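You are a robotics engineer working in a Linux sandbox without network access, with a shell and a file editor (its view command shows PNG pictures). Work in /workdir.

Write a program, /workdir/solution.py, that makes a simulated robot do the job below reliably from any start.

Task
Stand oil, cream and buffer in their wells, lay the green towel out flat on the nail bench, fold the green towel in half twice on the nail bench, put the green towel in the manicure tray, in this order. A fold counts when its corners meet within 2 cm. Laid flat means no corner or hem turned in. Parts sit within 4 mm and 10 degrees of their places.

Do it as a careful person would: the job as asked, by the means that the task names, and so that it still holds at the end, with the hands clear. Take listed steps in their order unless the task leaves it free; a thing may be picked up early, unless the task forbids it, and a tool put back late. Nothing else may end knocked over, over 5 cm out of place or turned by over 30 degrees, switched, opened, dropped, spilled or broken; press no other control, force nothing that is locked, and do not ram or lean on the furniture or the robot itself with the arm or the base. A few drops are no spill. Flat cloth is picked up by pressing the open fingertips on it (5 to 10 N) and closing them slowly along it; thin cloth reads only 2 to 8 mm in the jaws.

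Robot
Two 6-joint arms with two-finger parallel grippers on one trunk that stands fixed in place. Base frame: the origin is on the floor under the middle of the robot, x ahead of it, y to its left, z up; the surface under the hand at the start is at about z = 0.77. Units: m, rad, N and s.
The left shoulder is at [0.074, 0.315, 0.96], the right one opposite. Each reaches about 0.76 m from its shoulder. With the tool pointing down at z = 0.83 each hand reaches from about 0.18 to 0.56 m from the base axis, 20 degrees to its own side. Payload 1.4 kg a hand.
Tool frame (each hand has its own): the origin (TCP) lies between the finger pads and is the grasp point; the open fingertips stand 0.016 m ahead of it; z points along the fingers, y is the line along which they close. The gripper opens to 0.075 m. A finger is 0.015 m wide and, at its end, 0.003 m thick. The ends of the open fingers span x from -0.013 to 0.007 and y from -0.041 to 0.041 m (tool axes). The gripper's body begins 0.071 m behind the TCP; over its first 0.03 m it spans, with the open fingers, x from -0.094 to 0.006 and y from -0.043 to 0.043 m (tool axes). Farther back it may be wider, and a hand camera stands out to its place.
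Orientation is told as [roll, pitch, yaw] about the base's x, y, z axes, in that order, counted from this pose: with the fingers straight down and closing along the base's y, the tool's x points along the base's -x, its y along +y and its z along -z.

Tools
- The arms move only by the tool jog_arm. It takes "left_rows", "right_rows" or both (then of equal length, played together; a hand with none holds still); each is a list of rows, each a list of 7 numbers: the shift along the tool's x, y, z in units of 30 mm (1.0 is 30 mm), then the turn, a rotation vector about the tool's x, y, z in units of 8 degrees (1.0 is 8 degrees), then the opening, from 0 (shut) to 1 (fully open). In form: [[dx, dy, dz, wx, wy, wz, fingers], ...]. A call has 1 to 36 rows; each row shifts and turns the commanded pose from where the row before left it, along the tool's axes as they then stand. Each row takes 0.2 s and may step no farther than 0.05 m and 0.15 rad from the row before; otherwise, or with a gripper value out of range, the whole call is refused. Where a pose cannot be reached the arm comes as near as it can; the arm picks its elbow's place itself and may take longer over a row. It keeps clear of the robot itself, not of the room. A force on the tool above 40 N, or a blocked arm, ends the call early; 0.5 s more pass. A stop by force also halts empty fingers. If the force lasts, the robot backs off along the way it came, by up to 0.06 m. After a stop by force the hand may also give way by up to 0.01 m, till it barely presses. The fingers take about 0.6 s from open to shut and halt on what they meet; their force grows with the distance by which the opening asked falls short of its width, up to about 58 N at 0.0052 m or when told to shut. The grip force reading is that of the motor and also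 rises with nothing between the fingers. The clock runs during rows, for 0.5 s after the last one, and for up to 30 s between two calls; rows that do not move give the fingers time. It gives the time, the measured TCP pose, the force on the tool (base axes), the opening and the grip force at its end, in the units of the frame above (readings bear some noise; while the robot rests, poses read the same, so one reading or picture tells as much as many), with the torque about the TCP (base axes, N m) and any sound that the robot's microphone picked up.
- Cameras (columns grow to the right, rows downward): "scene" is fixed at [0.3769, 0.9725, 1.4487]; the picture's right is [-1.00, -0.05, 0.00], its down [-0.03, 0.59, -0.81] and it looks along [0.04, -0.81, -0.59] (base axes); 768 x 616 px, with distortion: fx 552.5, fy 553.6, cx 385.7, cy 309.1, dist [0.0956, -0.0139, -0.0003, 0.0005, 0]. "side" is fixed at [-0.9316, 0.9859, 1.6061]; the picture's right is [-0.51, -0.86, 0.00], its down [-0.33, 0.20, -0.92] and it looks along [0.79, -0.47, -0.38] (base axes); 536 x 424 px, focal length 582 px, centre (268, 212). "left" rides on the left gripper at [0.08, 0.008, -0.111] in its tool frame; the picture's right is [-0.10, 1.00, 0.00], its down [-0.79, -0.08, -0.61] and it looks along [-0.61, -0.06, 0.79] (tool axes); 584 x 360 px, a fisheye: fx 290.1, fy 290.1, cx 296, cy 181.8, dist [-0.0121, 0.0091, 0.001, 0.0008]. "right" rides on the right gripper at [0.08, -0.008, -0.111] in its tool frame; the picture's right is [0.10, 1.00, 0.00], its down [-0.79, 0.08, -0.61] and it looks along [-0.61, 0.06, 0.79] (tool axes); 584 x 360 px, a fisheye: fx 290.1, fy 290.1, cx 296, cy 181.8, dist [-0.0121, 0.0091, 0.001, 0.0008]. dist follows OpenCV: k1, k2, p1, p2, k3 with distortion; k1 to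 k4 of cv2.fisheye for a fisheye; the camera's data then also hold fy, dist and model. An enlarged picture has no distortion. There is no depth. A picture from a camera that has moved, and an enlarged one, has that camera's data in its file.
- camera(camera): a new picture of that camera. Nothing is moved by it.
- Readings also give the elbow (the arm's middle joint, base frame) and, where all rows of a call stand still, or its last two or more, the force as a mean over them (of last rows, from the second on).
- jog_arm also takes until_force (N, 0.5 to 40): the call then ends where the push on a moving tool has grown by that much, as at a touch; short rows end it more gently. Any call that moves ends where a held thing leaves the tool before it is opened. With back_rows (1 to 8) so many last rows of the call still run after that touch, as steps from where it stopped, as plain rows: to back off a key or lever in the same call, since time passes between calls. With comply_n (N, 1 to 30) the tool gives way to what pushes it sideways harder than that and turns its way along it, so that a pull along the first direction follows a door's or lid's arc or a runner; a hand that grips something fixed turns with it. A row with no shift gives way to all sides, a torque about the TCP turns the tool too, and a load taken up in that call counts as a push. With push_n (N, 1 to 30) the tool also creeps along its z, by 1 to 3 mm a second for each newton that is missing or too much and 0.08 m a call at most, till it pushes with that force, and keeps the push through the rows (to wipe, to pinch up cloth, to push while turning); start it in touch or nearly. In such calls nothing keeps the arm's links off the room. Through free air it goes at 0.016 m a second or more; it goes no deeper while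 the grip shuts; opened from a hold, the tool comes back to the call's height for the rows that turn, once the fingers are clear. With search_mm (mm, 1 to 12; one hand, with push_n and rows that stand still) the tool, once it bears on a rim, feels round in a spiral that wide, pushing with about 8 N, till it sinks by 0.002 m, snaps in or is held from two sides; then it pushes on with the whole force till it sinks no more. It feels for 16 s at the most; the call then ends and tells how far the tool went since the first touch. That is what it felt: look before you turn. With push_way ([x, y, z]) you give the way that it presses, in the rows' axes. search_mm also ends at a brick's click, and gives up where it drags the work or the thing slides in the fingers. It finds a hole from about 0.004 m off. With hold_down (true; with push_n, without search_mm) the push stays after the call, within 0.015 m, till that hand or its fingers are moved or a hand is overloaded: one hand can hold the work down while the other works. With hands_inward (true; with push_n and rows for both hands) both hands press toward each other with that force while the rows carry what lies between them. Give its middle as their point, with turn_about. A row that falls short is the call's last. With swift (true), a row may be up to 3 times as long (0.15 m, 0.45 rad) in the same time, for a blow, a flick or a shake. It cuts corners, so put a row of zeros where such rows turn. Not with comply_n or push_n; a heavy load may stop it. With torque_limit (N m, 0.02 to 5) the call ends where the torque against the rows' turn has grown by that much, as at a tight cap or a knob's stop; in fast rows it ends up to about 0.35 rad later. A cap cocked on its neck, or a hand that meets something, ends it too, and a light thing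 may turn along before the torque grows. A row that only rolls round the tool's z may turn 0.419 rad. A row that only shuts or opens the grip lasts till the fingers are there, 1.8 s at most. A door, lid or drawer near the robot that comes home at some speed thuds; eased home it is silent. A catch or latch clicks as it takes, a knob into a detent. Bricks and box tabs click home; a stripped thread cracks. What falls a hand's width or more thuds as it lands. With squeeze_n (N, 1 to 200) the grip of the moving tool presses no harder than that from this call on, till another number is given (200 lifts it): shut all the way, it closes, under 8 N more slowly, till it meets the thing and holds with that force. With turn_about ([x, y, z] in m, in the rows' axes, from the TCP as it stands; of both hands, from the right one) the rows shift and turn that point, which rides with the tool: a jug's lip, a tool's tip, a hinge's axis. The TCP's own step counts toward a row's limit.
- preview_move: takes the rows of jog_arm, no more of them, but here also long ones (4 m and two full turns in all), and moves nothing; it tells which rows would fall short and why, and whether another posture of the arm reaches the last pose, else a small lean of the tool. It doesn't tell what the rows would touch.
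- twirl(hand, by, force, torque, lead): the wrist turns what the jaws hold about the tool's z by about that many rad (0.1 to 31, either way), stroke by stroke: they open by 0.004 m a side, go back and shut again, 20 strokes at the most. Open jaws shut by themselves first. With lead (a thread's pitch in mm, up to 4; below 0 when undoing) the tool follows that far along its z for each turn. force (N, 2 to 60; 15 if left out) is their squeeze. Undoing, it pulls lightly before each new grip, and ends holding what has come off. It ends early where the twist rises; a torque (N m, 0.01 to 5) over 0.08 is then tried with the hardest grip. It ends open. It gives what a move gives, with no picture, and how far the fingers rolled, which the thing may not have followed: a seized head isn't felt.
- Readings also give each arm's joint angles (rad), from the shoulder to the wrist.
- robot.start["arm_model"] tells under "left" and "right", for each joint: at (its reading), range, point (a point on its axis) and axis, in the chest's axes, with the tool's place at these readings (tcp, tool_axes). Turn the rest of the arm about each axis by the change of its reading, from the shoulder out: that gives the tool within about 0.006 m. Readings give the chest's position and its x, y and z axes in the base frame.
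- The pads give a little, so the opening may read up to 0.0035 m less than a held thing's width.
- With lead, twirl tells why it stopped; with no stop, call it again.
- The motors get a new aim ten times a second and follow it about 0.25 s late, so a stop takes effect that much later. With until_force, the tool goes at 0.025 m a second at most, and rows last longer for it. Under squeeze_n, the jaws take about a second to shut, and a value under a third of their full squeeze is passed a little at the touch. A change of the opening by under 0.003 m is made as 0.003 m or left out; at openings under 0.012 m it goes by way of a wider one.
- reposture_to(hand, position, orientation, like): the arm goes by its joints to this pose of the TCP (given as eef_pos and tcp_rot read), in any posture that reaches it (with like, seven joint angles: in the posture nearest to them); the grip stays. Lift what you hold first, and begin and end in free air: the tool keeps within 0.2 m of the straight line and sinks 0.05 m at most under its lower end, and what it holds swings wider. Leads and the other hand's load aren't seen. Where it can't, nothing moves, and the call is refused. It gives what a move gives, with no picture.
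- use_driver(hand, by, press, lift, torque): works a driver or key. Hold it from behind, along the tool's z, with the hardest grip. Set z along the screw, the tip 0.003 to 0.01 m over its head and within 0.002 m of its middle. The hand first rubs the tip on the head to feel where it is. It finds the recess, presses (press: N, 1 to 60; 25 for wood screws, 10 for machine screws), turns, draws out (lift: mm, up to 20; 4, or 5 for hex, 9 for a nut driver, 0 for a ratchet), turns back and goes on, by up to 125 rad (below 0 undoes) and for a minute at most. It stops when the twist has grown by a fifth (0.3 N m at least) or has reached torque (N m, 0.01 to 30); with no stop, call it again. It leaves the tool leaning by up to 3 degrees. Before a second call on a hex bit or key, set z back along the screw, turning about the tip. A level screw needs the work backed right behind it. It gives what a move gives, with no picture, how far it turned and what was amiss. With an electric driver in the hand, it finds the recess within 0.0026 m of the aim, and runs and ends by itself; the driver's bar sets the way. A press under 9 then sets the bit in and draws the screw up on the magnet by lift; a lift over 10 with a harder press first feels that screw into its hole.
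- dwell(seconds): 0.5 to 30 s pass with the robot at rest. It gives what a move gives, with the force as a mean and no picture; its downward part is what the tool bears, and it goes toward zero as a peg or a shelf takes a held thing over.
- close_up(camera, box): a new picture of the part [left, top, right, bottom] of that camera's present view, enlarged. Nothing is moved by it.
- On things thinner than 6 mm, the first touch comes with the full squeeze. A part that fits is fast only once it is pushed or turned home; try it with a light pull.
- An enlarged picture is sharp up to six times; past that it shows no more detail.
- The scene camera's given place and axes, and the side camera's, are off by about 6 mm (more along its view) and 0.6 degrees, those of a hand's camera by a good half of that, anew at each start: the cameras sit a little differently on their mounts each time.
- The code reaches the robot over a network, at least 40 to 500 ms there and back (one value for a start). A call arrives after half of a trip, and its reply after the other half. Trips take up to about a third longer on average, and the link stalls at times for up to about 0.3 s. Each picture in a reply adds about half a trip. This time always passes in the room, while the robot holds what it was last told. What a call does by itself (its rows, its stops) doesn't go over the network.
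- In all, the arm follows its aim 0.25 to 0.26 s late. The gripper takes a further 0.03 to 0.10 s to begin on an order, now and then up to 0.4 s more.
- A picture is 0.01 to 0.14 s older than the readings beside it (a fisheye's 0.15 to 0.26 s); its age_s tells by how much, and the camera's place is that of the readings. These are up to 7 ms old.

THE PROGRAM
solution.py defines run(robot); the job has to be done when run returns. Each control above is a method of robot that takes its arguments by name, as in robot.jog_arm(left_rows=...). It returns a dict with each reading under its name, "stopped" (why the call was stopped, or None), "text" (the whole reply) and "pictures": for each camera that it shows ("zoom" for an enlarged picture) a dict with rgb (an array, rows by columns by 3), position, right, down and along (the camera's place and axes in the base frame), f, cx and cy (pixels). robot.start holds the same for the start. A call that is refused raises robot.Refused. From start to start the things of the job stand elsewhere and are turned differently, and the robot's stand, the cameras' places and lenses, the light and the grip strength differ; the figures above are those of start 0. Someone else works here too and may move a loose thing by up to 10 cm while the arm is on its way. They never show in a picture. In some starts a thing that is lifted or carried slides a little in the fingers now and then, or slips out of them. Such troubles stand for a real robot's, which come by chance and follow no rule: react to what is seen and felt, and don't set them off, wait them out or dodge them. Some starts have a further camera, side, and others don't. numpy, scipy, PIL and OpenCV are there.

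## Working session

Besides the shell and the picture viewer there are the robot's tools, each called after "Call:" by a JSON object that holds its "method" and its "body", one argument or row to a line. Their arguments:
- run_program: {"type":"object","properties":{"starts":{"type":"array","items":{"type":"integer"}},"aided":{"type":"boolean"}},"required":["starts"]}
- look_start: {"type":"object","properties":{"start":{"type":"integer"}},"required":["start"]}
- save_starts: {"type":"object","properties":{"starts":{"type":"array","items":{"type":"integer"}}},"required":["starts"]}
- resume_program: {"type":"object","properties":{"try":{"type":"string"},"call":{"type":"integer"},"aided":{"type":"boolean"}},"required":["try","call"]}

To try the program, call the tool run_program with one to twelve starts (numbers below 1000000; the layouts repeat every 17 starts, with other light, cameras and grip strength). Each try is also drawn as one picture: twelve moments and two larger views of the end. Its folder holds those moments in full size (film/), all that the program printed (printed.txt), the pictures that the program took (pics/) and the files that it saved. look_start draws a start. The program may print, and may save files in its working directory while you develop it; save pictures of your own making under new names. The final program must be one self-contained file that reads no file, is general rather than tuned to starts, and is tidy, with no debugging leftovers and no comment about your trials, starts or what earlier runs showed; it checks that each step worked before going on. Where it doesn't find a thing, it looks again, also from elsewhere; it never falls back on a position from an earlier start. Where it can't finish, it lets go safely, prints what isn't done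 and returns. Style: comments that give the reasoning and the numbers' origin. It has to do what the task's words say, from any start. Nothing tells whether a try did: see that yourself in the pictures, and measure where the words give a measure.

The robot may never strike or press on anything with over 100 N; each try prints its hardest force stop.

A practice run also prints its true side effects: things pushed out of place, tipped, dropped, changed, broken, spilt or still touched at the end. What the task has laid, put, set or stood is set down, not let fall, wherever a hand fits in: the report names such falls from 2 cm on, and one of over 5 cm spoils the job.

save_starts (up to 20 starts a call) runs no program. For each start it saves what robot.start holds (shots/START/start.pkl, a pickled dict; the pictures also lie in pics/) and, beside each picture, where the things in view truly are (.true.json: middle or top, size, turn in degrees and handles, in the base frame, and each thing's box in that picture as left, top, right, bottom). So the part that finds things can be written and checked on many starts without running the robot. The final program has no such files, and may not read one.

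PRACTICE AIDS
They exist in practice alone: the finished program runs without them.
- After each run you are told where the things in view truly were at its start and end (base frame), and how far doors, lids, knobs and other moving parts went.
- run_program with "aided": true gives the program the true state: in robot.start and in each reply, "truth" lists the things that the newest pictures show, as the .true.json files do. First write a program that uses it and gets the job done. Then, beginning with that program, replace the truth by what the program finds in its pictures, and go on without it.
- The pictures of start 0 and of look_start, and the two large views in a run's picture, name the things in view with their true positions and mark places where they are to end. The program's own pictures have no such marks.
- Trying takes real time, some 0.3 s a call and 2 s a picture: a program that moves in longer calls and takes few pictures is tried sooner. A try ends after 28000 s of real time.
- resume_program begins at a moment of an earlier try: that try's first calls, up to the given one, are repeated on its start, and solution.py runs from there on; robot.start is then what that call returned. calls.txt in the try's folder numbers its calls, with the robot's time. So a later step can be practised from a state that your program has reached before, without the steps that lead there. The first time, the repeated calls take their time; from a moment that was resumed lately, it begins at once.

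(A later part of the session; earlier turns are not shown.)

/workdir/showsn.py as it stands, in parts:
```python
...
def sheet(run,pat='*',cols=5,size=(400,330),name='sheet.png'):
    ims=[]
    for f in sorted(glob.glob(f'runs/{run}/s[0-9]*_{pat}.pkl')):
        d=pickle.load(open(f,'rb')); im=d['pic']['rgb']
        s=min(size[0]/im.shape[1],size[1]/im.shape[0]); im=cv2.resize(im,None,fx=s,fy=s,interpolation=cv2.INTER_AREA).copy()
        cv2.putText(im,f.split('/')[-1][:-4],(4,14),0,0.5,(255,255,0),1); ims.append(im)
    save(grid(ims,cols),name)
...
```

```bash
cd /workdir; cat src/d_view.py src/e_tray.py src/f_cal.py src/h_cloth.py
```

```text
# ------------------------------------------------------------------------------------------- pictures

class View:
    """A picture with its camera: p is the camera's place, the columns of R are its right, down and along."""

    def __init__(self, picture):
        self.picture, self.rgb = picture, picture["rgb"]
        self.p = np.array(picture["position"], float)
        self.R = Rotation.from_matrix(np.array([picture[k] for k in ("right", "down", "along")]).T).as_matrix()
        self.f = np.array([picture["f"], picture.get("fy", picture["f"])])
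        self.c = np.array([picture["cx"], picture["cy"]])
        self.model, self.k = picture.get("model"), picture.get("dist")

    def copy(self):
        return View(self.picture)

    def pixels(self, c):
        """Pixels of points given in the camera's own axes."""
        k = self.k
        if self.model == "fisheye":
            r = np.hypot(c[..., 0], c[..., 1]) + 1e-12
            t = np.arctan2(r, c[..., 2])
            t2 = t * t
            xy = c[..., :2] * (t * (1 + t2 * (k[0] + t2 * (k[1] + t2 * (k[2] + t2 * k[3])))) / r)[..., None]
        else:
            xy = c[..., :2] / np.maximum(c[..., 2:], 1e-6)
            if self.model == "radial":
                x, y = xy[..., 0], xy[..., 1]
                r2 = np.minimum(x * x + y * y, 2.0)
                g = 1 + r2 * (k[0] + r2 * (k[1] + r2 * k[4]))
                xy = np.stack([x * g + 2 * k[2] * x * y + k[3] * (r2 + 2 * x * x),
                               y * g + k[2] * (r2 + 2 * y * y) + 2 * k[3] * x * y], -1)
        return xy * self.f + self.c

    def project(self, points):
        return self.pixels((np.asarray(points, float) - self.p) @ self.R)

    def rays(self, uv):
        """Unit directions, in base axes, of the rays through pixels."""
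        goal = (np.asarray(uv, float) - self.c) / self.f
        xy = goal.copy()
        for _ in range(8):
            if self.model == "fisheye":
                t = np.linalg.norm(xy, axis=-1, keepdims=True)
                c = np.concatenate([unit(xy) * np.sin(t), np.cos(t)], -1)
            else:
                c = np.concatenate([xy, np.ones_like(xy[..., :1])], -1)
            xy = xy + goal - (self.pixels(c) - self.c) / self.f
        return unit(c) @ self.R.T

    def on_level(self, uv, z):
        """Where the rays through pixels meet the level z."""
        d = self.rays(uv)
        return self.p + d * (z - self.p[2]) / d[..., 2:]

    def sees(self, points, border=0):
        uv, size = self.project(points), np.array(self.rgb.shape[1::-1])
        return np.all((uv >= border) & (uv <= size - 1 - border), axis=-1)

    def hidden(self):
        """The pixels that a hand covers, or that lie outside a fisheye's circle."""
        mask = np.zeros(self.rgb.shape[:2], np.uint8)
        for (p, R), gap in self.hands:
            for block in hand_blocks(gap):
                c = (p + block @ R.T - self.p) @ self.R
                if c[:, 2].min() > 0.01:
                    cv2.fillConvexPoly(mask, cv2.convexHull(np.clip(self.pixels(c), -5e3, 5e3).astype(np.int32)), 1)
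        mask = cv2.dilate(mask, np.ones((9, 9), np.uint8)) > 0
        if self.model == "fisheye":
            rows, columns = np.indices(mask.shape)
            mask |= np.hypot(columns - self.c[0], rows - self.c[1]) > self.f[0]
        return mask


def sample(image, uv, outside=0.0):
    """Bilinear values of an image at an array of pixels."""
    uv = np.clip(uv, -1e4, 1e4).astype(np.float32)
    shape, count = uv.shape[:-1], uv[..., 0].size
    flat = np.concatenate([uv.reshape(-1, 2), np.zeros((-count % 1024, 2), np.float32)]).reshape(-1, 1024, 2)
    values = cv2.remap(image, flat, None, cv2.INTER_LINEAR, borderMode=cv2.BORDER_CONSTANT,
                       borderValue=(outside,) * 4)
    return values.reshape((-1,) + image.shape[2:])[:count].reshape(shape + image.shape[2:])


def blurred(image, sigma):
    return cv2.GaussianBlur(image.astype(np.float32), (0, 0), sigma)


class Plan:
    """A grid on a level, for maps as seen from above: rows run along x, columns along y."""

    def __init__(self, low, high, step):
        self.low, self.step = np.array(low, float), step
        self.xy = np.stack(np.meshgrid(np.arange(low[0], high[0], step), np.arange(low[1], high[1], step),
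                                       indexing="ij"), -1)
        self.shape = self.xy.shape[:2]

    def points(self, z):
        return np.concatenate([self.xy, np.full(self.shape + (1,), z)], -1)

    def draw(self, view, image, z, outside=0.0):
        return sample(image, view.project(self.points(z)), outside)

    def place(self, cells):
        """Base x, y of cells given as (row, column)."""
        return self.low + np.asarray(cells, float) * self.step

    def value(self, image, xy, outside=0.0):
        return sample(image.astype(np.float32), ((np.asarray(xy)[..., :2] - self.low) / self.step)[..., ::-1], outside)


# ----------------------------------------------------------------------------------------------- tray

class Tray:
    """The manicure tray: its place, and the edges of its top face, measured in enlarged pictures.

    Its own x runs along the row of wells, its y from the open part to the wells; z = 0 is the top face.
    """

    TOP, FLOOR = BENCH_Z + 0.022, BENCH_Z + 0.006
    HALF = np.array([0.136, 0.138])
    OPEN_MIDDLE, OPEN_HALF = np.array([0.0, -0.030]), np.array([0.130, 0.102])
    WELLS = {"oil": (-0.085, 0.105), "cream": (0.0, 0.105), "buffer": (0.0875, 0.105)}
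    WELL_HALF = {"oil": 0.016, "cream": 0.024, "buffer": 0.0135}

    def __init__(self, xy, yaw):
        self.p, self.yaw = at(xy, self.TOP), yaw
        self.R = rot_z(yaw)

    def to_base(self, own):
        own = np.asarray(own, float)
        return self.p + (at(own, 0) if own.shape == (2,) else own) @ self.R.T

    def to_own(self, xy):
        return (np.asarray(xy)[..., :2] - self.p[:2]) @ self.R[:2, :2]

    def box(self, margin, height=0.0):
        return self.to_base([[sx * (self.HALF[0] + margin), sy * (self.HALF[1] + margin), z]
                             for sx in (-1, 1) for sy in (-1, 1) for z in (0, height)])

    @classmethod
    def edges(cls):
        """Points on the top face's edges, and at each the direction into the face."""
        points, inward = [], []

        def rectangle(middle, half, sign, step):
            for axis, end in itertools.product((0, 1), (-1, 1)):
                normal = np.eye(2)[axis] * end
                for s in np.arange(-half[1 - axis] + step, half[1 - axis] - step / 2, step):
                    points.append(np.asarray(middle) + normal * half[axis] + np.eye(2)[1 - axis] * s)
                    inward.append(sign * normal)

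        rectangle((0, 0), cls.HALF, -1, 0.005)
        rectangle(cls.OPEN_MIDDLE, cls.OPEN_HALF, 1, 0.005)
        rectangle(cls.WELLS["buffer"], [cls.WELL_HALF["buffer"]] * 2, 1, 0.002)
        for name in ("oil", "cream"):
            for angle in np.arange(0, 2 * np.pi, 0.002 / cls.WELL_HALF[name]):
                points.append(cls.WELLS[name] + cls.WELL_HALF[name] * way(angle))
                inward.append(way(angle))
        return tuple(np.c_[np.array(a), np.zeros(len(a))] for a in (points, inward))


TRAY_EDGE, TRAY_INWARD = Tray.edges()


def paleness(view, sigma):
    """High on the tray's top face, which is brighter than its walls and less red than the bench; NaN off wood."""
    r, g, b = np.moveaxis(blurred(view.rgb, sigma) + 8, -1, 0)
    wood = (r > 1.04 * b) & (g > 0.98 * b) & (r > 0.95 * g) & (r > 50)
    return np.where(wood, 2 * np.log(g) - np.log(r), np.nan).astype(np.float32)


def edge_support(inside, outside):
    """How well pairs of samples on the two sides of the model's edges agree with it, from 0 to 1."""
    return np.nansum(np.clip(inside - outside, -0.15, 0.25), -1) / (0.25 * inside.shape[-1])


def search_tray(view):
    """The best place for the tray anywhere on the bench, to about 2 mm and 1 degree, and its support."""
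    plan = Plan((0.1, -0.5), (0.95, 0.85), 0.002)
    image = plan.draw(view, paleness(view, 0.7), Tray.TOP, np.nan)
    # For each of 16 directions, a map of the step that an edge facing that way would have here.
    cells = np.stack(np.indices(plan.shape)[::-1], -1).astype(float)
    steps = [np.nan_to_num(np.clip(sample(image, cells + 1.3 * way(a)[::-1], np.nan)
                                   - sample(image, cells - 1.6 * way(a)[::-1], np.nan), -0.15, 0.25))
             for a in np.arange(16) * np.pi / 8]
    reach = 100
    rows, columns = plan.shape[0] - 2 * reach, plan.shape[1] - 2 * reach
    best = (-1.0, None)
    for yaw in np.radians(np.arange(0, 360, 2)):
        R = rot_z(yaw)
        total = np.zeros((rows, columns), np.float32)
        for point, inward in zip(TRAY_EDGE[::3] @ R.T, TRAY_INWARD[::3] @ R.T):
            i, j = np.round(point[:2] / plan.step).astype(int) + reach
            total += steps[int(round(heading(inward) / (np.pi / 8))) % 16][i:i + rows, j:j + columns]
        cell = np.unravel_index(np.argmax(total), total.shape)
        if total[cell] > best[0]:
            best = total[cell], Tray(plan.place(np.add(cell, reach)), yaw)
    return best[1], best[0] / (0.25 * len(TRAY_EDGE[::3]))


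def match_edges(view, image, points, inward, reach):
    """Near each edge point, the pixel where the image rises most along `inward`: pixels, normals, weights."""
    uv = view.project(points)
    normal = unit(view.project(points + 1e-4 * np.cross(inward, UP)) - uv)[:, ::-1] * [1, -1]
    normal *= np.sign(np.sum(normal * (view.project(points + 1e-4 * inward) - uv), 1))[:, None]
    offsets = np.arange(-reach - 1, reach + 1.01, 0.25)
    profile = sample(image, uv[:, None] + offsets[None, :, None] * normal[:, None], np.nan)
    rise, offsets = np.nan_to_num(profile[:, 8:] - profile[:, :-8]), offsets[4:-4]
    peak = np.zeros(rise.shape, bool)
    peak[:, 1:-1] = (rise[:, 1:-1] >= rise[:, :-2]) & (rise[:, 1:-1] > rise[:, 2:])
    best = np.argmax(peak * np.minimum(rise, 0.3) * np.exp(-0.5 * (offsets / reach) ** 2), 1)
    strength = (peak * rise)[np.arange(len(uv)), best] * np.isfinite(profile).all(1)
    return uv + offsets[best][:, None] * normal, normal, np.minimum(strength / 0.15, 1) * (strength > 0.04)


def fit_camera(view, tray, reaches=(5, 3, 2, 2), turn=0.05, shift=0.02):
    """Move the camera till the tray's edges fit the picture, starting this far off at the most.

    Returns how many edge points fit, and the information matrix of the camera's turn and shift (base axes).
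    """
    image = paleness(view, 0.8)
    points, inward = tray.to_base(TRAY_EDGE), TRAY_INWARD @ tray.R.T
    for reach in reaches:
        uv, normal, weight = match_edges(view, image, points, inward, reach)

        def misses(x):
            seen = view.pixels((points - view.p - x[3:]) @ (rot_vec(x[:3]) @ view.R))
            return np.r_[weight * np.sum((seen - uv) * normal, 1), 0.3 * x[:3] / turn, 0.3 * x[3:] / shift]

        fit = least_squares(misses, np.zeros(6), loss="cauchy", f_scale=0.15 * reach + 0.1,
                            x_scale=[1, 1, 1, 0.3, 0.3, 0.3], max_nfev=12)
        view.R, view.p = rot_vec(fit.x[:3]) @ view.R, view.p + fit.x[3:]
    good = (weight > 0) & (abs(fit.fun[:-6]) < 0.6 * weight)
    # Neighbouring points share their errors, so each counts as 1 px rather than the 0.3 px it scatters.
    return int(good.sum()), fit.jac[:-6].T @ fit.jac[:-6]


def search_camera(view, tray, turn, shift):
    """Fit a hand camera whose pose is still off by up to this turn and shift, from several first guesses."""
    image = paleness(view, 1.5)
    pairs = [tray.to_base(TRAY_EDGE[::3] + d * TRAY_INWARD[::3]) for d in (0.0025, -0.003)]
    pivot = tray.p - view.p
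    rng = np.random.default_rng(0)
    # A guess turns the view (which slides the picture) and swings the camera round the tray (which warps it).
    grid = np.arange(-turn, turn + 1e-6, 0.012)
    turns = rot_vec(np.array([[a, b, 0] for a in grid for b in grid]) @ view.R.T)
    guesses = []
    for k in range(24):
        swing = rot_vec(rng.normal(size=3) * turn / 3 * (k > 0))
        p = tray.p - swing @ pivot + unit(pivot) * rng.normal() * shift / 3 * (k > 0)
        axes = turns @ swing @ view.R
        support = edge_support(*[sample(image, view.pixels((points - p) @ axes), np.nan) for points in pairs])
        guesses.append((support.max(), p, axes[np.argmax(support)]))
    fits = []
    for _, view.p, view.R in sorted(guesses, key=lambda g: -g[0])[:4]:
        fits.append(fit_camera(view, tray) + (view.p, view.R))
    count, information, view.p, view.R = max(fits, key=lambda f: f[0])
    return count, information


# ---------------------------------------------------------------------------------------- calibration

class Calibration:
    """Brings both arms and the scene camera into one frame, from what each camera sees of the tray."""

    # Expected sizes (rad, m). Arm: six joint offsets, shift, then turn and shift of the camera on its mount.
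    ARM = [0.006, 0.008, 0.014, 0.04, 0.03, 0.03] + [0.012, 0.008, 0.005] + [0.006] * 3 + [0.003] * 3
    SCENE = [0.012] * 3 + [0.008] * 3
    TRAY = [0.1, 0.1, 0.1]

    def __init__(self, rig, tray):
        self.rig, self.first, self.tray = rig, tray, tray
        self.sizes = np.array(self.ARM * 2 + self.SCENE + self.TRAY)
        self.x = np.zeros(len(self.sizes))
        self.seen = []

    def apply(self, x):
        for arm, part in zip(self.rig.arms, (x[:15], x[15:30])):
            arm.offset, arm.shift, arm.mount_turn, arm.mount_shift = np.split(part, [6, 9, 12])
        self.rig.scene_turn, self.rig.scene_shift = x[30:33], x[33:36]
        self.tray = Tray(self.first.p[:2] + x[36:38], self.first.yaw + x[38])

    def add(self, view, information):
        """Take in a view whose pose has been fitted to the tray as it is now believed to stand."""
        # What the joint model leaves unexplained from pose to pose: about 0.15 degrees and 0.7 mm.
        spread = np.linalg.inv(information + 1e-3 * np.eye(6)) + np.diag([0.0025] * 3 + [0.0007] * 3) ** 2
        self.seen.append((view, self.tray, view.p, view.R, np.linalg.cholesky(np.linalg.inv(spread)).T))
        self.solve()

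    def misses(self, x):
        self.apply(x)
        parts = []
        for view, tray, p_seen, R_seen, weight in self.seen:
            p, R = self.rig.camera_pose(view)
            back = tray.R @ self.tray.R.T
            parts.append(weight @ np.r_[vec_of(back @ R @ R_seen.T), tray.p + back @ (p - self.tray.p) - p_seen])
        return np.array(parts)

    def solve(self):
        fit = least_squares(lambda u: np.r_[self.misses(u * self.sizes).ravel(), u], self.x / self.sizes,
                            max_nfev=8)
        self.x = fit.x * self.sizes
        self.worst = np.linalg.norm(self.misses(self.x), axis=1)



# -------------------------------------------------------------------------------------- seeing the towel

LONG, SHORT = 0.40, 0.27    # the towel's sides, measured in pictures of it lying flat
CLOTH_Z = BENCH_Z + 0.003   # the top of one layer


def greenness(view):
    """Above zero on the towel. Its green exceeds its red by 6 to 25 %; on wood, white and grey it does not."""
    r, g, b = np.moveaxis(blurred(view.rgb, 1.0), -1, 0)
    return np.minimum((g - r) / (g + r + 20), (g - b) / (g + b + 20)) - 0.03


class Cloth:
    """The towel's outline from above, as far as some pictures show it."""

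    plan = Plan((0.15, -0.68), (0.9, 0.6), 0.0015)

    def __init__(self, views, z=CLOTH_Z):
        green, self.bare = np.zeros((2,) + self.plan.shape, bool)
        for view in views:
            image = self.plan.draw(view, np.where(view.hidden(), np.float32("nan"), greenness(view)), z, np.nan)
            green, self.bare = green | (image > 0), self.bare | (image <= 0)
        green = ndimage.binary_opening(green & ~self.bare, iterations=1)
        # A finger may cut the towel in two in the picture, so pieces count as one across narrow hidden strips.
        near = ndimage.distance_transform_edt(~green) < 0.03 / self.plan.step
        labels, count = ndimage.label(green | (near & ~self.bare))
        sizes = np.bincount(labels[green], minlength=count + 1)
        self.mask = ndimage.binary_fill_holes(green & (labels == np.argmax(sizes)))
        self.bare = (self.bare | green) & ~self.mask
        self.area = self.mask.sum() * self.plan.step ** 2
        self.inside = ndimage.distance_transform_edt(self.mask) * self.plan.step
        rim = self.mask & ndimage.binary_dilation(self.bare, iterations=2) & (self.inside < 1.1 * self.plan.step)
        self.outline = self.plan.xy[rim]

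    def extreme(self, direction, near=None, within=1.0):
        """The outline's farthest point in a direction, of those within some distance of a place; or None."""
        points = self.outline
        if near is not None:
            points = points[np.linalg.norm(points - near, axis=1) < within]
        if len(points) < 20:
            return None
        reach = points @ unit(direction)
        return points[reach > reach.max() - 0.001].mean(0)
```

```bash
cd /workdir; cat src/i_pinch.py src/j_spread.py src/x_dev.py src/x_run.py; cat showsn.py lg.py; cat tools.py
```

```text
# ------------------------------------------------------------------------------------- handling the towel

class Lost(Trouble):
    """The towel is not where it should be, or no longer in the fingers: the step has to start afresh."""


class Hands:
    """The moves that the work on the towel is made of. Places are those of the fingertips."""

    EMPTY = 0.0012      # shut on nothing the jaws read 0; each layer of towel adds 1.8 mm
    MOST_LEAN = 0.75    # rad: with the tips on the bench, more lean would bring the camera within 2 cm of it
    HOVER = 0.055
    PRESS = 0.008       # the arm gives about 1 mm to a newton, so this much lag is the 5 to 10 N a pinch needs

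    def __init__(self, rig, bench):
        self.rig, self.bench = rig, bench
        self.holding = set()

    @staticmethod
    def pose(tip, R):
        return np.asarray(tip) - R @ TIP, R

    def survey(self, arm, xy):
        """Look at a place on the bench from 0.3 m above it."""
        yaw = arm.outward(xy)
        for lean, ahead in itertools.product(np.arange(0, 1.0, 0.05), (0.33, 0.15, 0.0)):
            R = aim(yaw, lean)
            # Up to 0.55 rad ahead of the fingers' own line, nothing of the hand is in the camera's way.
            camera = at(xy - way(yaw) * 0.3 * np.tan(lean + ahead), BENCH_Z + 0.3)
            p = camera - R @ [0.08, 0, -0.111]
            if arm.room(p, R) > 0.02:
                arm.grip = 1.0
                self.rig.travel({arm: (p, R)}, height=0.93, rest=2)
                return Cloth([keepview(self.rig.look(arm), 'survey')])
        raise Lost("the %s hand cannot look there" % arm.name)

    def grasp(self, arm, cloth, point, opening, yaws):
        """The place and axes for a pinch as near to a point as both fingertips still stand on the towel."""
        around = point + Plan((-0.06, -0.06), (0.06, 0.06), 0.001).xy.reshape(-1, 2)
        best = None
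        for rank, yaw in enumerate(yaws):
            side = way(yaw + np.pi / 2) * (opening / 2 + 0.002)
            inside = np.min([cloth.plan.value(cloth.inside, around + k * side) for k in (-1, 0, 1)], 0)
            far = np.linalg.norm(around - point, axis=1) + (inside < MARGIN)
            xy = around[np.argmin(far)]
            leans = [arm.least_lean(at(xy, z), yaw, most=self.MOST_LEAN) for z in (BENCH_Z, BENCH_Z + 0.08)]
            if far.min() < 1 and None not in leans:
                cost = far.min() + 0.02 * max(leans) + 0.001 * rank
                if best is None or cost < best[0]:
                    best = cost, xy, aim(yaw, max(leans))
        if best is None:
            raise Lost("the %s hand finds no pinch there" % arm.name)
        return best[1:]

    def pinch(self, cloth, wanted, opening=0.03):
        """Pinch up the towel at its corners. wanted gives for each arm the corner, the way it points, and yaws."""
        rig = self.rig
        for attempt in range(3):
            todo = {arm: want for arm, want in wanted.items() if arm not in self.holding}
            plans = {arm: self.grasp(arm, cloth, point, opening, yaws) for arm, (point, _, yaws) in todo.items()}
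            for arm in todo:
                arm.grip = opening / 0.075
            above = {arm: self.pose(at(xy, BENCH_Z + self.HOVER), R) for arm, (xy, R) in plans.items()}
            rig.travel(above, height=0.9 if attempt == 0 else 0, rest=2)
            for arm, (point, direction, yaws) in todo.items():
                near = Cloth([keepview(rig.look(arm), 'hover')])
                corner = near.extreme(direction, point, 0.06)
                if corner is None:
                    raise Lost("the towel is no longer under the %s hand" % arm.name)
                plans[arm] = self.grasp(arm, near, corner, opening, yaws)
                log(' corner', arm.name, mm(corner), 'moved', mm(corner - point), 'true off', mm(np.linalg.norm(corners()[:, :2] - corner, axis=1).min()), 'pinch off', mm(plans[arm][0] - corner))
            self.take(plans, self.PRESS + 0.003 * attempt)
            if all(arm in self.holding for arm in wanted):
                return
        raise Lost("the towel does not come up in the fingers")

    def take(self, plans, press):
        """Press the open fingertips on the towel, shut them slowly, and lift a little."""
        rig = self.rig
        poses = lambda height: {arm: self.pose(at(xy, CLOTH_Z + height), R) for arm, (xy, R) in plans.items()}
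        rig.move(poses(0.015), speed=0.12)
        rig.settle(poses(0.015), 0.003, 2)
        self.press({arm: pose for arm, pose in poses(0).items()}, press)
        for a in plans: log(' press', a.name, mm(a.tip() - at(plans[a][0], BENCH_Z)), a.force, 'lean %.0f yaw %.0f tilt %.1f' % (np.degrees(np.arccos(-a.pose()[1][2, 2])), np.degrees(a.yaw()), np.degrees(a.pose()[1][2, 1])))
        for _ in range(3):
            if not rig.fingers({arm: 0.0 for arm in plans}, rows=6):
                break
        for a in plans: log(' shut', a.name, mm(a.tip() - at(plans[a][0], BENCH_Z)), mm(a.gap))
        if SNAP: [snap(rig, 'shut', a) for a in plans]
        rig.move({arm: self.pose(arm.tip() + [0, 0, 0.03], R) for arm, (_, R) in plans.items()}, speed=0.1)
        self.holding |= {arm for arm in plans if arm.gap > self.EMPTY}
        log(' took', [(a.name, mm(a.gap)) for a in plans], tw())

    def press(self, poses, lag):
        """Go down until each tool trails its command by this much, wherever the surface turns out to be."""
        paths = {arm: [arm.solve(p + [0, 0, z], R) for z in np.linspace(0.011, -lag, 6)] for arm, (p, R) in poses.items()}
        self.rig.follow(paths, free=False)
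        depth = {arm: lag for arm in poses}
        for _ in range(3):
            short = {arm: lag - (arm.pose()[0][2] - (p[2] - depth[arm])) for arm, (p, _) in poses.items()}
            more = {}
            for arm, missing in short.items():
                if missing > 0.002:
                    p, R = poses[arm]
                    step = arm.solve(p - [0, 0, depth[arm] + missing], R) - arm.solve(p - [0, 0, depth[arm]], R)
                    more[arm], depth[arm] = [arm.command + step] * 2, depth[arm] + missing
            if not more or self.rig.play(more):
                return

    def carry(self, routes, speed=0.2, rest=1, **options):
        """Move the fingertips through places, each given with the yaw wanted there (None: the arm's own line)."""
        goals = {}
        for arm, route in routes.items():
            goals[arm], p0, yaw0 = [], arm.tip(), arm.yaw()
            lean0 = np.arccos(np.clip(-arm.pose()[1][2, 2], -1, 1))
            for leg, (p1, yaw1) in enumerate(route):
                yaw1 = yaw0 + wrap((arm.outward(p1) if yaw1 is None else yaw1) - yaw0)
                for t in np.linspace(0, 1, 7)[1:]:
                    tip = p0 + t * (np.asarray(p1) - p0)
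                    R = arm.tool_at(tip + [0, 0, 0.016], yaw0 + t * (yaw1 - yaw0), lean0 * (1 - t) * (leg == 0))
                    goals[arm].append(self.pose(tip, R))
                p0, yaw0 = np.asarray(p1), yaw1
        stopped = self.rig.move(goals, speed=speed, rest=rest, **options)
        if any(arm.gap < self.EMPTY for arm in self.holding):
            raise Lost("the towel slipped from the fingers")
        if stopped:
            raise Lost("a move with the towel was stopped")

    def width(self):
        return dist(self.rig.left.tip(), self.rig.right.tip())

    def stretch(self, most):
        """Draw the hands apart in steps until they stop following, or to this width. Returns the width."""
        arms = self.rig.arms
        while self.width() < most - 0.004:
            before, step = self.width(), min(0.012, (most - self.width()) / 2)
            self.rig.move({arm: (arm.pose()[0] + [0, arm.side * step, 0], arm.pose()[1]) for arm in arms}, free=False)
            log('  stretch', mm(self.width()), mm(self.width() - before), [a.force[1] for a in arms])
            if self.width() - before < step:
                break
        return self.width()

    def release(self, *arms):
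        """Open the fingers a little and lift them clear."""
        self.rig.fingers({arm: 0.4 for arm in arms}, rows=3)
        self.holding -= set(arms)
        goals = {}
        for arm in arms:
            p, R = arm.pose()
            goals[arm] = self.rig.raised(arm, p, R, p[2] + 0.06)
        self.rig.move(goals, speed=0.15)


class Spreader:
    """Lays the towel out flat.

    Whatever it hangs from, its lowest point is a true corner, and when it is then drawn down onto the bench that
    corner trails, flat and free. So each lay hands over a corner to pinch for the next.
    """

    def __init__(self, hands):
        self.hands, self.rig, self.bench = hands, hands.rig, hands.bench

    @staticmethod
    def any_yaw(arm, xy):
        return arm.outward(xy) + np.radians([0, 15, -15, 30, -30, 45, -45, 60, -60])

    def overview(self):
        self.rig.park()
        box = [self.bench.place(u, v, 0) for u in (-0.05, 0.42) for v in (-0.5, 0.3)]
        return Cloth([keepview(self.rig.look(None, box), 'over')])

    def grab(self):
        """Take the heap anywhere, with the right hand."""
        arm = self.rig.right
        cloth = self.hands.survey(arm, self.overview().outline.mean(0))
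        deep = cloth.plan.xy[cloth.inside > min(0.035, 0.9 * cloth.inside.max())]
        xy = deep[np.argmin(np.linalg.norm(deep - self.bench.place(0.08, -0.1, 0)[:2], axis=1))]
        xy, R = self.hands.grasp(arm, cloth, xy, 0.05, self.any_yaw(arm, xy))
        arm.grip = 0.05 / 0.075
        self.rig.travel({arm: self.hands.pose(at(xy, BENCH_Z + 0.07), R)}, height=0.9)
        self.hands.take({arm: (xy, R)}, 0.004)
        if arm not in self.hands.holding:
            raise Lost("the towel does not come up in the fingers")

    def drag(self):
        """Hang the towel from the right hand and draw it down to the right, so that its lowest corner trails."""
        arm, place = self.rig.right, self.bench.place
        self.hands.carry({arm: [(arm.tip() + [0, 0, 0.12], arm.yaw()), (place(0.15, 0.14, 0.49), None)]}, 0.25, rest=3)
        log(' hung', mm(arm.gap), tw())
        self.hands.carry({arm: [(place(0.10, -0.36, 0.02), None)]})
        log(' dragged', tw())

    def take_tail(self, arm):
        start = self.bench.place(0.10, -0.36, 0)[:2]
        direction = unit(self.bench.place(0.15, 0.14, 0)[:2] - start)
        cloth = self.hands.survey(arm, start + direction * (0.33 if arm is self.rig.right else 0.44))
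        tail = cloth.extreme(direction)
        if tail is None:
            raise Lost("the towel is not in sight")
        self.hands.pinch(cloth, {arm: (tail, direction, self.any_yaw(arm, tail))})

    def lay_outward(self, depth, most):
        """With the towel stretched between the hands, draw it down away from the robot: its lower end trails."""
        hands, place, arms = self.hands, self.bench.place, self.rig.arms
        half = min(hands.width(), most - 0.06) / 2
        hands.carry({arm: [(arm.tip() + [0, 0, 0.06], arm.yaw()), (place(0.08, arm.side * half, depth + 0.03), -0.3 * arm.side)]
                     for arm in arms})
        half = hands.stretch(most) / 2
        log(' stretched', mm(2 * half), tw())
        if SNAP: snap(self.rig, 'hang', None, [place(a, b, c) for a in (-.05, .2) for b in (-.25, .25) for c in (0, .3)])
        hands.carry({arm: [(place(0.0, arm.side * half, depth + 0.02), -0.3 * arm.side),
                           (place(0.12, arm.side * half, depth - 0.09), -0.3 * arm.side),
                           (place(0.22, arm.side * min(half, 0.18), 0.035), -0.3 * arm.side)] for arm in arms}, 0.15)
        log(' laid out', tw())

    def open_up(self):
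        hands, (left, right) = self.hands, self.rig.arms
        self.grab()
        self.drag()
        hands.release(right)
        self.take_tail(right)
        self.drag()
        self.take_tail(left)
        self.lay_outward(0.22, 0.45)
        hands.release(right)
        expected = self.bench.place(0.04, -0.09, 0)[:2]
        cloth = hands.survey(right, expected + [0.03, 0])
        direction = np.array([-1.0, -0.2])
        corner = cloth.extreme(direction, expected - [0, 0.04], 0.13)
        if corner is None:
            raise Lost("the towel is not in sight")
        hands.pinch(cloth, {right: (corner, direction, self.any_yaw(right, corner))})
        self.lay_outward(SHORT - 0.01, 0.37)
        hands.release(left, right)
        log('opened', tw())

    def take_near_hem(self, cloth):
        wanted = {}
        for arm in self.rig.arms:
            direction = np.array([-1.0, 0.7 * arm.side])
            corner = cloth.extreme(direction)
            wanted[arm] = corner, direction, np.radians([-45, -30, -15, 0]) * arm.side
        self.hands.pinch(cloth, wanted)

    def lay_flat(self, cloth):
        hands, place, arms = self.hands, self.bench.place, self.rig.arms
        self.take_near_hem(cloth)
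        half = hands.width() / 2
        yaws = {arm: arm.yaw() for arm in arms}
        hands.carry({arm: [(place(0.1, arm.side * half, SHORT + 0.02), yaws[arm])] for arm in arms})
        half = hands.stretch(0.37) / 2
        hands.carry({arm: [(place(0.31, arm.side * half, SHORT + 0.005), yaws[arm])] for arm in arms}, 0.15, rest=4)
        log(' hangs', mm(2 * half), tw())
        hands.carry({arm: [(place(0.10, arm.side * half, 0.06), yaws[arm]), (place(0.035, arm.side * half, 0.012), yaws[arm])] for arm in arms}, 0.12)
        log(' down', [mm(a.tip()) for a in arms], tw())
        hands.release(*arms)
        log('flat', tw())

# ---- development only
import pickle, time, os
np.set_printoptions(precision=4,suppress=True,linewidth=200)
RIG=[None]; LOG=[]; T0=time.time(); D=np.radians
def log(*a):
    r=RIG[0]
    with open('log.txt','a') as f: print('%6.1f %4d #%d'%(r.reply.get('time',0) if r else 0,time.time()-T0,r.robot.n if r else 0),*a,file=f)
def mm(v): return np.round(np.asarray(v)*1000,1)
def true(name,rig=None):
    for t in (rig or RIG[0]).robot.truth:
        if t['name']==name and 'top' not in t: return t
def keep(name,obj): pickle.dump(obj,open(name+'.pkl','wb'))
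def cal_state(rig): return [(a.offset,a.shift,a.mount_turn,a.mount_shift) for a in rig.arms],rig.scene_turn,rig.scene_shift
def set_cal(rig,st):
    for a,s in zip(rig.arms,st[0]): a.offset,a.shift,a.mount_turn,a.mount_shift=s
    rig.scene_turn,rig.scene_shift=st[1:]
class Rec:
    """counts calls, keeps the truth and the readings"""
    def __init__(s,robot,start=None,n=0):
        s.r=robot; s.start=start or robot.start; s.n=n; s.Refused=robot.Refused; s.truth=robot.start.get('truth',[]); s.rows=[]
    def __getattr__(s,name):
        f=getattr(s.r,name)
        def call(**k):
            r=f(**k); s.n+=1
            if r.get('truth'):
                new={(t['name'],'top' in t) for t in r['truth']}
                s.truth=list(r['truth'])+[t for t in s.truth if (t['name'],'top' in t) not in new]
            return r
        return call
def sid(robot):
    p=np.array(robot.start['pictures']['scene']['position']); return '%s'%('_'.join('%.4f'%v for v in p))
def checkpoint(rig,tag,**extra):
    st={k:v for k,v in rig.robot.start.items()}
    keep('ck_'+tag,dict(start=st,n=rig.robot.n,cal=cal_state(rig),cmd=[(a.command,a.grip) for a in rig.arms],**extra)); log('checkpoint',tag)
def resumed(robot,path):
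    d=pickle.load(open(path,'rb')); rig=RIG[0]=Rig(Rec(robot,d['start'],d['n'])); set_cal(rig,d['cal'])
    now=robot.start if 'left_eef_pos' in robot.start else rig.robot.dwell(seconds=0.5)
    rig.take(now)
    for a,c in zip(rig.arms,d['cmd']):
        a.command,a.grip=c if c[0] is not None else (a.q+a.SAG,c[1])
    return rig,d
def variant(name):
    k=0
    while True:
        try: os.close(os.open('/workdir/cache/var_%s_%d'%(name,k),os.O_CREAT|os.O_EXCL)); return k
        except FileExistsError: k+=1
def dev_calibrate(rig):
    """calibrate, or take it from the cache of this very start (development only)"""
    L,R=rig.arms
    key='/workdir/cache/%s.pkl'%sid(rig.robot)
    if os.path.exists(key):
        st,tp,ty=pickle.load(open(key,'rb')); set_cal(rig,st); log('cached'); return Tray(tp[:2],ty)
    rig.park()
    v=rig.look(); tray,s=search_tray(v)
    cal=Calibration(rig,tray)
    v=rig.look(None,tray.box(0.02,0.09)); n,info=search_camera(v,tray,0.015,0.01); cal.add(v,info)
    x,y=tray.p[:2]; d=np.radians
    poses=[(L,(-0.04,0,0.97),0,12),(L,(-0.04,-0.07,0.96),45,15),(L,(-0.08,-0.28,0.95),5,15),
      (R,(-0.03,-0.2,0.96),50,15),(R,(0.0,-0.22,0.93),15,30),(R,(-0.08,-0.3,0.95),75,10)]
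    last=None
    for arm,(dx,dy,z),yaw,lean in poses:
        p=np.array([x+dx,y+dy,z])
        for more in range(0,40,3):
            Rt=aim(d(yaw),d(lean+more))
            if arm.room(p,Rt)>0: break
        else: log('skip'); continue
        if last and last is not arm: rig.park(last)
        rig.travel({arm:(p,Rt)},rest=2)
        v=rig.look(arm)
        n,info=search_camera(v,cal.tray,*((0.2,0.03) if last is not arm else (0.06,0.012))); last=arm
        cal.add(v,info)
    log('  worst',cal.worst.round(1))
    T=true('manicure tray')
    if T:
        e=at(np.array(T['centre'][:2])-cal.tray.p[:2],0)
        for a in rig.arms: a.shift=a.shift+e
        rig.scene_shift=rig.scene_shift+e; cal.tray=Tray(T['centre'][:2],cal.tray.yaw)
    st=(cal_state(rig),cal.tray.p,cal.tray.yaw); keep('cal',st)
    pickle.dump(st,open(key,'wb'))
    return cal.tray
def corners(rig=None): return np.array(true('green towel',rig)['own_corners'])
def tw():
    t=true('green towel')
    return (str(t['own_corners'])+' open %.2f top %.3f'%(t['lies_open'],t['top_z'])+str({k:v for k,v in t.items() if k not in('name','centre','corners','top_z','own_corners','lies_open')} or '')) if t else ''
def keepview(v,tag):
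    rig=RIG[0]; LOG.append(0)
    pickle.dump(dict(tag=tag,cam=v.arm.name if v.arm else 'scene',pic=v.picture,p=v.p,R=v.R,towel=true('green towel'),poses=[a.pose() for a in rig.arms],gaps=[a.gap for a in rig.arms]),open('s%03d_%s.pkl'%(len(LOG),tag),'wb')); return v
def snap(rig,tag,arm=None,pts=None): return keepview(rig.look(arm,pts),tag)
MARGIN=0.006; SNAP=True
class Bench:
    def place(s,u,v,h): return np.array([s.edge+u,s.middle+v,BENCH_Z+h])
def run(robot):
    rig=RIG[0]=Rig(Rec(robot)); L,R=rig.arms
    top=[t for t in robot.start['truth'] if t['name']=='nail bench'][0]['top']
    tray=dev_calibrate(rig); b=Bench(); b.edge=top[0]-0.215
    b.middle=min((tray.p[1]-0.145+top[1]-0.26)/2,top[1]-0.02)
    h=Hands(rig,b); s=Spreader(h)
    try:
        s.open_up()
        c=s.overview(); checkpoint(rig,'open',bench=(b.edge,b.middle))
        s.lay_flat(c)
        s.overview(); checkpoint(rig,'flat',bench=(b.edge,b.middle))
    except Trouble as e:
        log('TROUBLE',e); print(e)
import sys,glob,pickle,cv2,numpy as np
from tools import *
def sheet(run,pat='*',cols=5,size=(400,330),name='sheet.png'):
    ims=[]
    for f in sorted(glob.glob(f'runs/{run}/s[0-9]*_{pat}.pkl')):
        d=pickle.load(open(f,'rb')); im=d['pic']['rgb']
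        s=min(size[0]/im.shape[1],size[1]/im.shape[0]); im=cv2.resize(im,None,fx=s,fy=s,interpolation=cv2.INTER_AREA).copy()
        cv2.putText(im,f.split('/')[-1][:-4],(4,14),0,0.5,(255,255,0),1); ims.append(im)
    save(grid(ims,cols),name)
if __name__=='__main__': sheet(sys.argv[1],*(sys.argv[2:3]))
import sys,re,glob
def short(l):
    l=re.sub(r'np\.(float|int)64\((.*?)\)',r'\2',l.rstrip()); l=re.sub(r'array\((.*?)\)',r'\1',l)
    if not FULL: l=re.sub(r'\[\[.*?\]\] ','',l)
    l=re.sub(r' +',' ',l); return l
FULL='-f' in sys.argv
a=[x for x in sys.argv[1:] if x!='-f']
pat=a[2] if len(a)>2 else '.'
for s in a[1].split(','):
  for f in sorted(glob.glob('runs/%s_start%s/log.txt'%(a[0],s))):
    print('==',f[5:-8])
    for l in open(f):
        if re.search(pat,l): l=short(l).split(' ',3 if l[0]==' ' else 2); print(l[1] if l[0]=='' else l[0],l[-1][:170])
import json, pickle, numpy as np, cv2, glob, os
from PIL import Image
def loadpic(path):
    d=json.load(open(path[:-4]+'.json'))
    d={k:(np.array(v) if isinstance(v,list) else v) for k,v in d.items()}
    d['rgb']=np.array(Image.open(path).convert('RGB'))
    return d
def start(i): return pickle.load(open(f'/workdir/shots/{i}/start.pkl','rb'))
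def truth(i):
    t=json.load(open(f'/workdir/shots/{i}/pics/000_scene.true.json'))['things']
    return tdict(t)
def tdict(t):
    o={}
    for th in t:
        o[th['name']+('_top' if 'top' in th else '')]=th
    return o
def proj(p,X):
    X=np.asarray(X,float); sh=X.shape[:-1]; X=X.reshape(-1,3)
    R=np.array([p['right'],p['down'],p['along']]); c=(X-p['position'])@R.T
    m=p.get('model'); 
    if m=='fisheye':
        r=np.hypot(c[:,0],c[:,1]); th=np.arctan2(r,c[:,2]); k=p['dist']
        td=th*(1+k[0]*th**2+k[1]*th**4+k[2]*th**6+k[3]*th**8); x=c[:,0]/r*td; y=c[:,1]/r*td
    else:
        x=c[:,0]/c[:,2]; y=c[:,1]/c[:,2]
        if m=='radial':
            k=p['dist']; r2=x*x+y*y; g=1+k[0]*r2+k[1]*r2**2+k[4]*r2**3
            x,y=x*g+2*k[2]*x*y+k[3]*(r2+2*x*x), y*g+k[2]*(r2+2*y*y)+2*k[3]*x*y
    return np.stack([p['f']*x+p['cx'],p.get('fy',p['f'])*y+p['cy']],-1).reshape(sh+(2,))
def rectify(p,x0,x1,y0,y1,z,res):
    # picture as seen from the robot: up = +x, left = +y
    xs=np.arange(x1,x0,-res); ys=np.arange(y1,y0,-res)
    X,Y=np.meshgrid(xs,ys,indexing='ij')
    uv=proj(p,np.stack([X,Y,np.full_like(X,z)],-1)).astype(np.float32)
    return cv2.remap(p['rgb'],uv[...,0],uv[...,1],cv2.INTER_LINEAR)
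def save(im,name): Image.fromarray(im).save('/workdir/v/'+name)
def grid(ims,cols,size=None):
    if size: ims=[cv2.resize(i,size,interpolation=cv2.INTER_AREA) for i in ims]
    h=max(i.shape[0] for i in ims); w=max(i.shape[1] for i in ims)
    rows=(len(ims)+cols-1)//cols
    W=np.zeros((rows*h,cols*w,3),np.uint8)
    for k,i in enumerate(ims): W[(k//cols)*h:(k//cols)*h+i.shape[0],(k%cols)*w:(k%cols)*w+i.shape[1]]=i
    return W
```

```bash
cd /workdir; python3 lg.py 009 2,7,8,10,0 'press|shut|took|corner'; python3 -c "
import showsn
showsn.sheet('009_start2','*',4,(480,330),'a.png')
showsn.sheet('009_start0','*',5,(390,270),'b.png')"
```

```text
== 009_start2
16.4 #9 press right [ 1. -0.3 17.8] [-1.9 -0.2 17. ] lean 0 yaw 14 tilt 0.0
19.3 #10 shut right [ 4.8 -9.4 16.5] 15.9
21.6 #12 took [('right', 14.3)] open 0.22 top 0.851
42.3 #20 corner right [ 485.3 -123.5] moved [0.7 4.5] true off 8.8 pinch off [ 5. -22.]
49.9 #24 press right [0.7 2.9 5.1] [2.4 1.8 5.4] lean 2 yaw 22 tilt 0.6
53.5 #25 shut right [1.5 1.3 5.3] 3.4
55.6 #27 took [('right', 3.4)] open 0.34 top 0.835
74.7 #33 corner left [523.5 91. ] moved [ 6.9 -0.8] true off 11.2 pinch off [ -6. -20.]
84.4 #37 press left [ 1. -0.6 3.8] [ 6.3 -3.1 4.4] lean 12 yaw -25 tilt -0.0
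92.1 #38 shut left [ 2.2 -3.5 3.6] 3.9
94.2 #40 took [('left', 3.9)] open 0.42 top 0.817
116.4 #53 corner right [294. -50.] moved [ 0. -0.7] true off 7.3 pinch off [19. -9.]
122.4 #56 press right [-0.4 0.4 4. ] [0.6 1.6 8.2] lean 0 yaw 47 tilt -0.1
131.2 #57 shut right [ 1.5 -1. 3.7] 0.0
133.2 #59 took [('right', 0.0)] open 0.59 top 0.816
134.7 #61 corner right [289.5 -43.3] moved [-4.5 6. ] true off 8.4 pinch off [ 21. -10.]
139.3 #63 press right [1.4 2.7 4.1] [ 2.4 -0.4 8.8] lean 0 yaw 47 tilt -0.1
142.8 #64 shut right [2.1 2.8 4. ] 0.0
144.8 #66 took [('right', 0.0)] open 0.59 top 0.816
146.3 #68 corner right [285. -38.] moved [-9. 11.2] true off 6.3 pinch off [ 20. -11.]
150.9 #70 press right [1.6 0.6 3.9] [-0.2 -0.2 9. ] lean 0 yaw 47 tilt 0.0
158.5 #71 shut right [ 2.5 -0.3 4.1] 0.0
161.3 #73 took [('right', 0.0)] open 0.59 top 0.816
== 009_start7
14.9 #9 press right [ 0.7 -1. 17.8] [-0.5 1. 19.2] lean 0 yaw 10 tilt -0.1
17.7 #10 shut right [ 4.4 -12.5 18.8] 9.5
19.2 #12 took [('right', 8.5)] open 0.22 top 0.843
37.5 #20 corner right [488.1 -98.9] moved [2.9 2.3] true off 9.5 pinch off [ 2. -21.]
43.0 #24 press right [2.5 4.8 7.6] [1.1 0.4 4.5] lean 1 yaw 25 tilt 0.8
46.0 #25 shut right [3.1 3.8 6.9] 3.4
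47.3 #27 took [('right', 3.4)] open 0.35 top 0.822
64.7 #33 corner left [442.5 28. ] moved [-3. -3.] true off 71.7 pinch off [-11. -9.]
70.1 #37 press left [1.4 0.9 5.8] [0.7 0.4 6.6] lean 0 yaw -80 tilt 0.4
73.1 #38 shut left [-0.4 0.7 4. ] 0.0
74.4 #40 took [('left', 0.0)] open 0.42 top 0.799
75.6 #42 corner left [453. 31.] moved [7.5 0. ] true off 69.3 pinch off [-8. -9.]
80.5 #45 press left [-1.9 2.2 2.9] [ 2.1 -1.3 8.4] lean 0 yaw -95 tilt -0.0
82.5 #46 shut left [0.1 2.1 2.5] 0.0
84.5 #48 took [('left', 0.0)] open 0.42 top 0.799
85.9 #50 corner left [456. 31.] moved [10.5 0. ] true off 73.3 pinch off [-11. -9.]
89.4 #52 press left [ 1.2 -1.5 5.2] [ 1.6 -2.4 7.9] lean 2 yaw -80 tilt 0.4
91.4 #53 shut left [-0.7 -2.2 4.6] 0.0
92.7 #55 took [('left', 0.0)] open 0.42 top 0.800
== 009_start8
15.6 #9 press right [-3.7 -1.4 11.1] [-4.2 -0.4 14.9] lean 1 yaw -9 tilt -0.4
18.4 #10 shut right [ -4.9 -16.1 11.4] 12.2
20.1 #12 took [('right', 11.8)] open 0.23 top 0.856
39.8 #20 corner right [ 443.3 -123.5] moved [-1.5 1.5] true off 2.5 pinch off [ 7. -22.]
46.7 #25 press right [ 0.1 2.5 -2.5] [-0.2 1.1 3.7] lean 1 yaw 24 tilt 0.7
49.0 #26 shut right [ 0.9 0.8 -3.7] 0.0
50.5 #28 took [('right', 0.0)] open 0.48 top 0.821
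51.8 #30 corner right [ 438.8 -123.5] moved [-6. 1.5] true off 2.6 pinch off [ 8. -21.]
57.6 #34 press right [-1.3 1.3 -3.9] [0.7 1.2 7.1] lean 0 yaw 24 tilt 0.1
65.1 #35 shut right [-1.2 0.8 -4. ] 0.0
66.8 #37 took [('right', 0.0)] open 0.50 top 0.821
68.1 #39 corner right [ 435.8 -114.5] moved [-9. 10.5] true off 2.8 pinch off [ 8. -22.]
72.9 #42 press right [ 2.3 1.2 -3.7] [0.7 0.8 8.3] lean 0 yaw 24 tilt 0.0
80.1 #43 shut right [ 3.2 -0.3 -3.9] 2.9
82.4 #45 took [('right', 0.0)] open 0.50 top 0.822
== 009_start10
56.5 #25 press right [-0.7 -1.2 16.9] [ 3.7 -0.7 14.3] lean 0 yaw -1 tilt -0.3
59.5 #26 shut right [ 1.5 -13.1 15.9] 8.5
61.2 #28 took [('right', 7.5)] open 0.20 top 0.853
90.5 #36 corner right [ 525.8 -153.5] moved [-3. 1.5] true off 6.7 pinch off [ 2. -23.]
96.4 #40 press right [1.3 0.5 4.9] [1.2 0.6 5.5] lean 3 yaw 17 tilt 0.2
104.2 #41 shut right [ 2.1 -2.5 3.9] 0.0
105.9 #43 took [('right', 0.0)] open 0.37 top 0.821
107.3 #45 corner right [ 529.5 -144.5] moved [ 0.8 10.5] true off 1.6 pinch off [ 2. -24.]
113.2 #49 press right [3. 2.2 5.5] [-0.4 -0.4 4.8] lean 5 yaw 17 tilt 0.4
115.5 #50 shut right [ 5.1 -2.2 3.8] 0.0
117.2 #52 took [('right', 0.0)] open 0.37 top 0.820
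118.5 #54 corner right [ 528. -141.5] moved [-0.7 13.5] true off 3.9 pinch off [ 2. -24.]
123.3 #57 press right [2.4 3.8 4.4] [5.5 1.6 6.6] lean 5 yaw 17 tilt 0.3
127.0 #58 shut right [4. 1.3 3.6] 0.0
128.5 #60 took [('right', 0.0)] open 0.37 top 0.818
== 009_start0
51.4 #24 press right [2.4 1.7 9. ] [-0.9 -0.5 9.1] lean 1 yaw 19 tilt 0.2
53.7 #25 shut right [ 4.3 -1.4 7.6] 11.0
55.2 #27 took [('right', 10.5)] open 0.26 top 0.839
74.2 #35 corner right [ 505.5 -152. ] moved [-6.8 -3. ] true off 13.5 pinch off [ 4. -22.]
79.1 #38 press right [3. 4. 5.4] [-0.7 0. 3.5] lean 2 yaw 19 tilt 0.2
81.5 #39 shut right [ 2.2 4.4 -0. ] 0.0
83.0 #41 took [('right', 0.0)] open 0.22 top 0.847
84.3 #43 corner right [ 508.5 -153.5] moved [-3.8 -4.5] true off 12.3 pinch off [ 2. -22.]
90.1 #47 press right [0.5 3.1 2.1] [0.7 2.1 5. ] lean 2 yaw 19 tilt 0.3
93.9 #48 shut right [ 1. 3. -3.9] 0.0
95.5 #50 took [('right', 0.0)] open 0.22 top 0.847
96.8 #52 corner right [ 509.3 -150.5] moved [-3. -1.5] true off 11.2 pinch off [ 2. -23.]
102.7 #56 press right [-1.4 4.1 -4.5] [1.3 1.7 8.2] lean 2 yaw 19 tilt 0.4
110.9 #57 shut right [ 0.5 1.6 -5.4] 2.7
112.6 #59 took [('right', 2.7)] open 0.20 top 0.848
130.1 #65 corner left [575.1 98. ] moved [-0.4 2.9] true off 11.1 pinch off [ -3. -14.]
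136.5 #68 press left [-4.6 1.4 -0.6] [ 2.8 -0.3 8.5] lean 22 yaw -67 tilt -0.7
149.0 #69 shut left [-2. -3.2 -0.4] 3.7
150.7 #71 took [('left', 3.7)] open 0.54 top 0.801
170.1 #84 corner right [321. -74.] moved [0. 3.] true off 22.5 pinch off [21. -1.]
177.0 #89 press right [-1.3 0.4 0.1] [-0.7 0.2 6.7] lean 0 yaw 41 tilt 0.3
181.3 #91 shut right [-3.1 3.6 2. ] 3.5
182.8 #93 took [('right', 3.5)] open 0.56 top 0.822
208.3 #105 corner left [491. 232.] moved [0. 1.5] true off 33.0 pinch off [ 13. -17.]
208.3 #106 corner right [ 409.5 -145. ] moved [-6. 22.] true off 24.6 pinch off [13. 12.]
215.9 #111 press left [ 2.2 -2. 4. ] [ 1.9 -0.5 5.1] lean 1 yaw -45 tilt 0.6
215.9 #111 press right [ 4.3 -0.3 -0.1] [-1.2 0.8 4.7] lean 1 yaw -0 tilt 0.3
220.5 #112 shut left [ 2.6 -0.2 3.3] 3.2
220.5 #112 shut right [ 4. 3.5 -1.3] 3.0
222.2 #115 took [('left', 3.2), ('right', 2.7)] open 0.34 top 0.816
```

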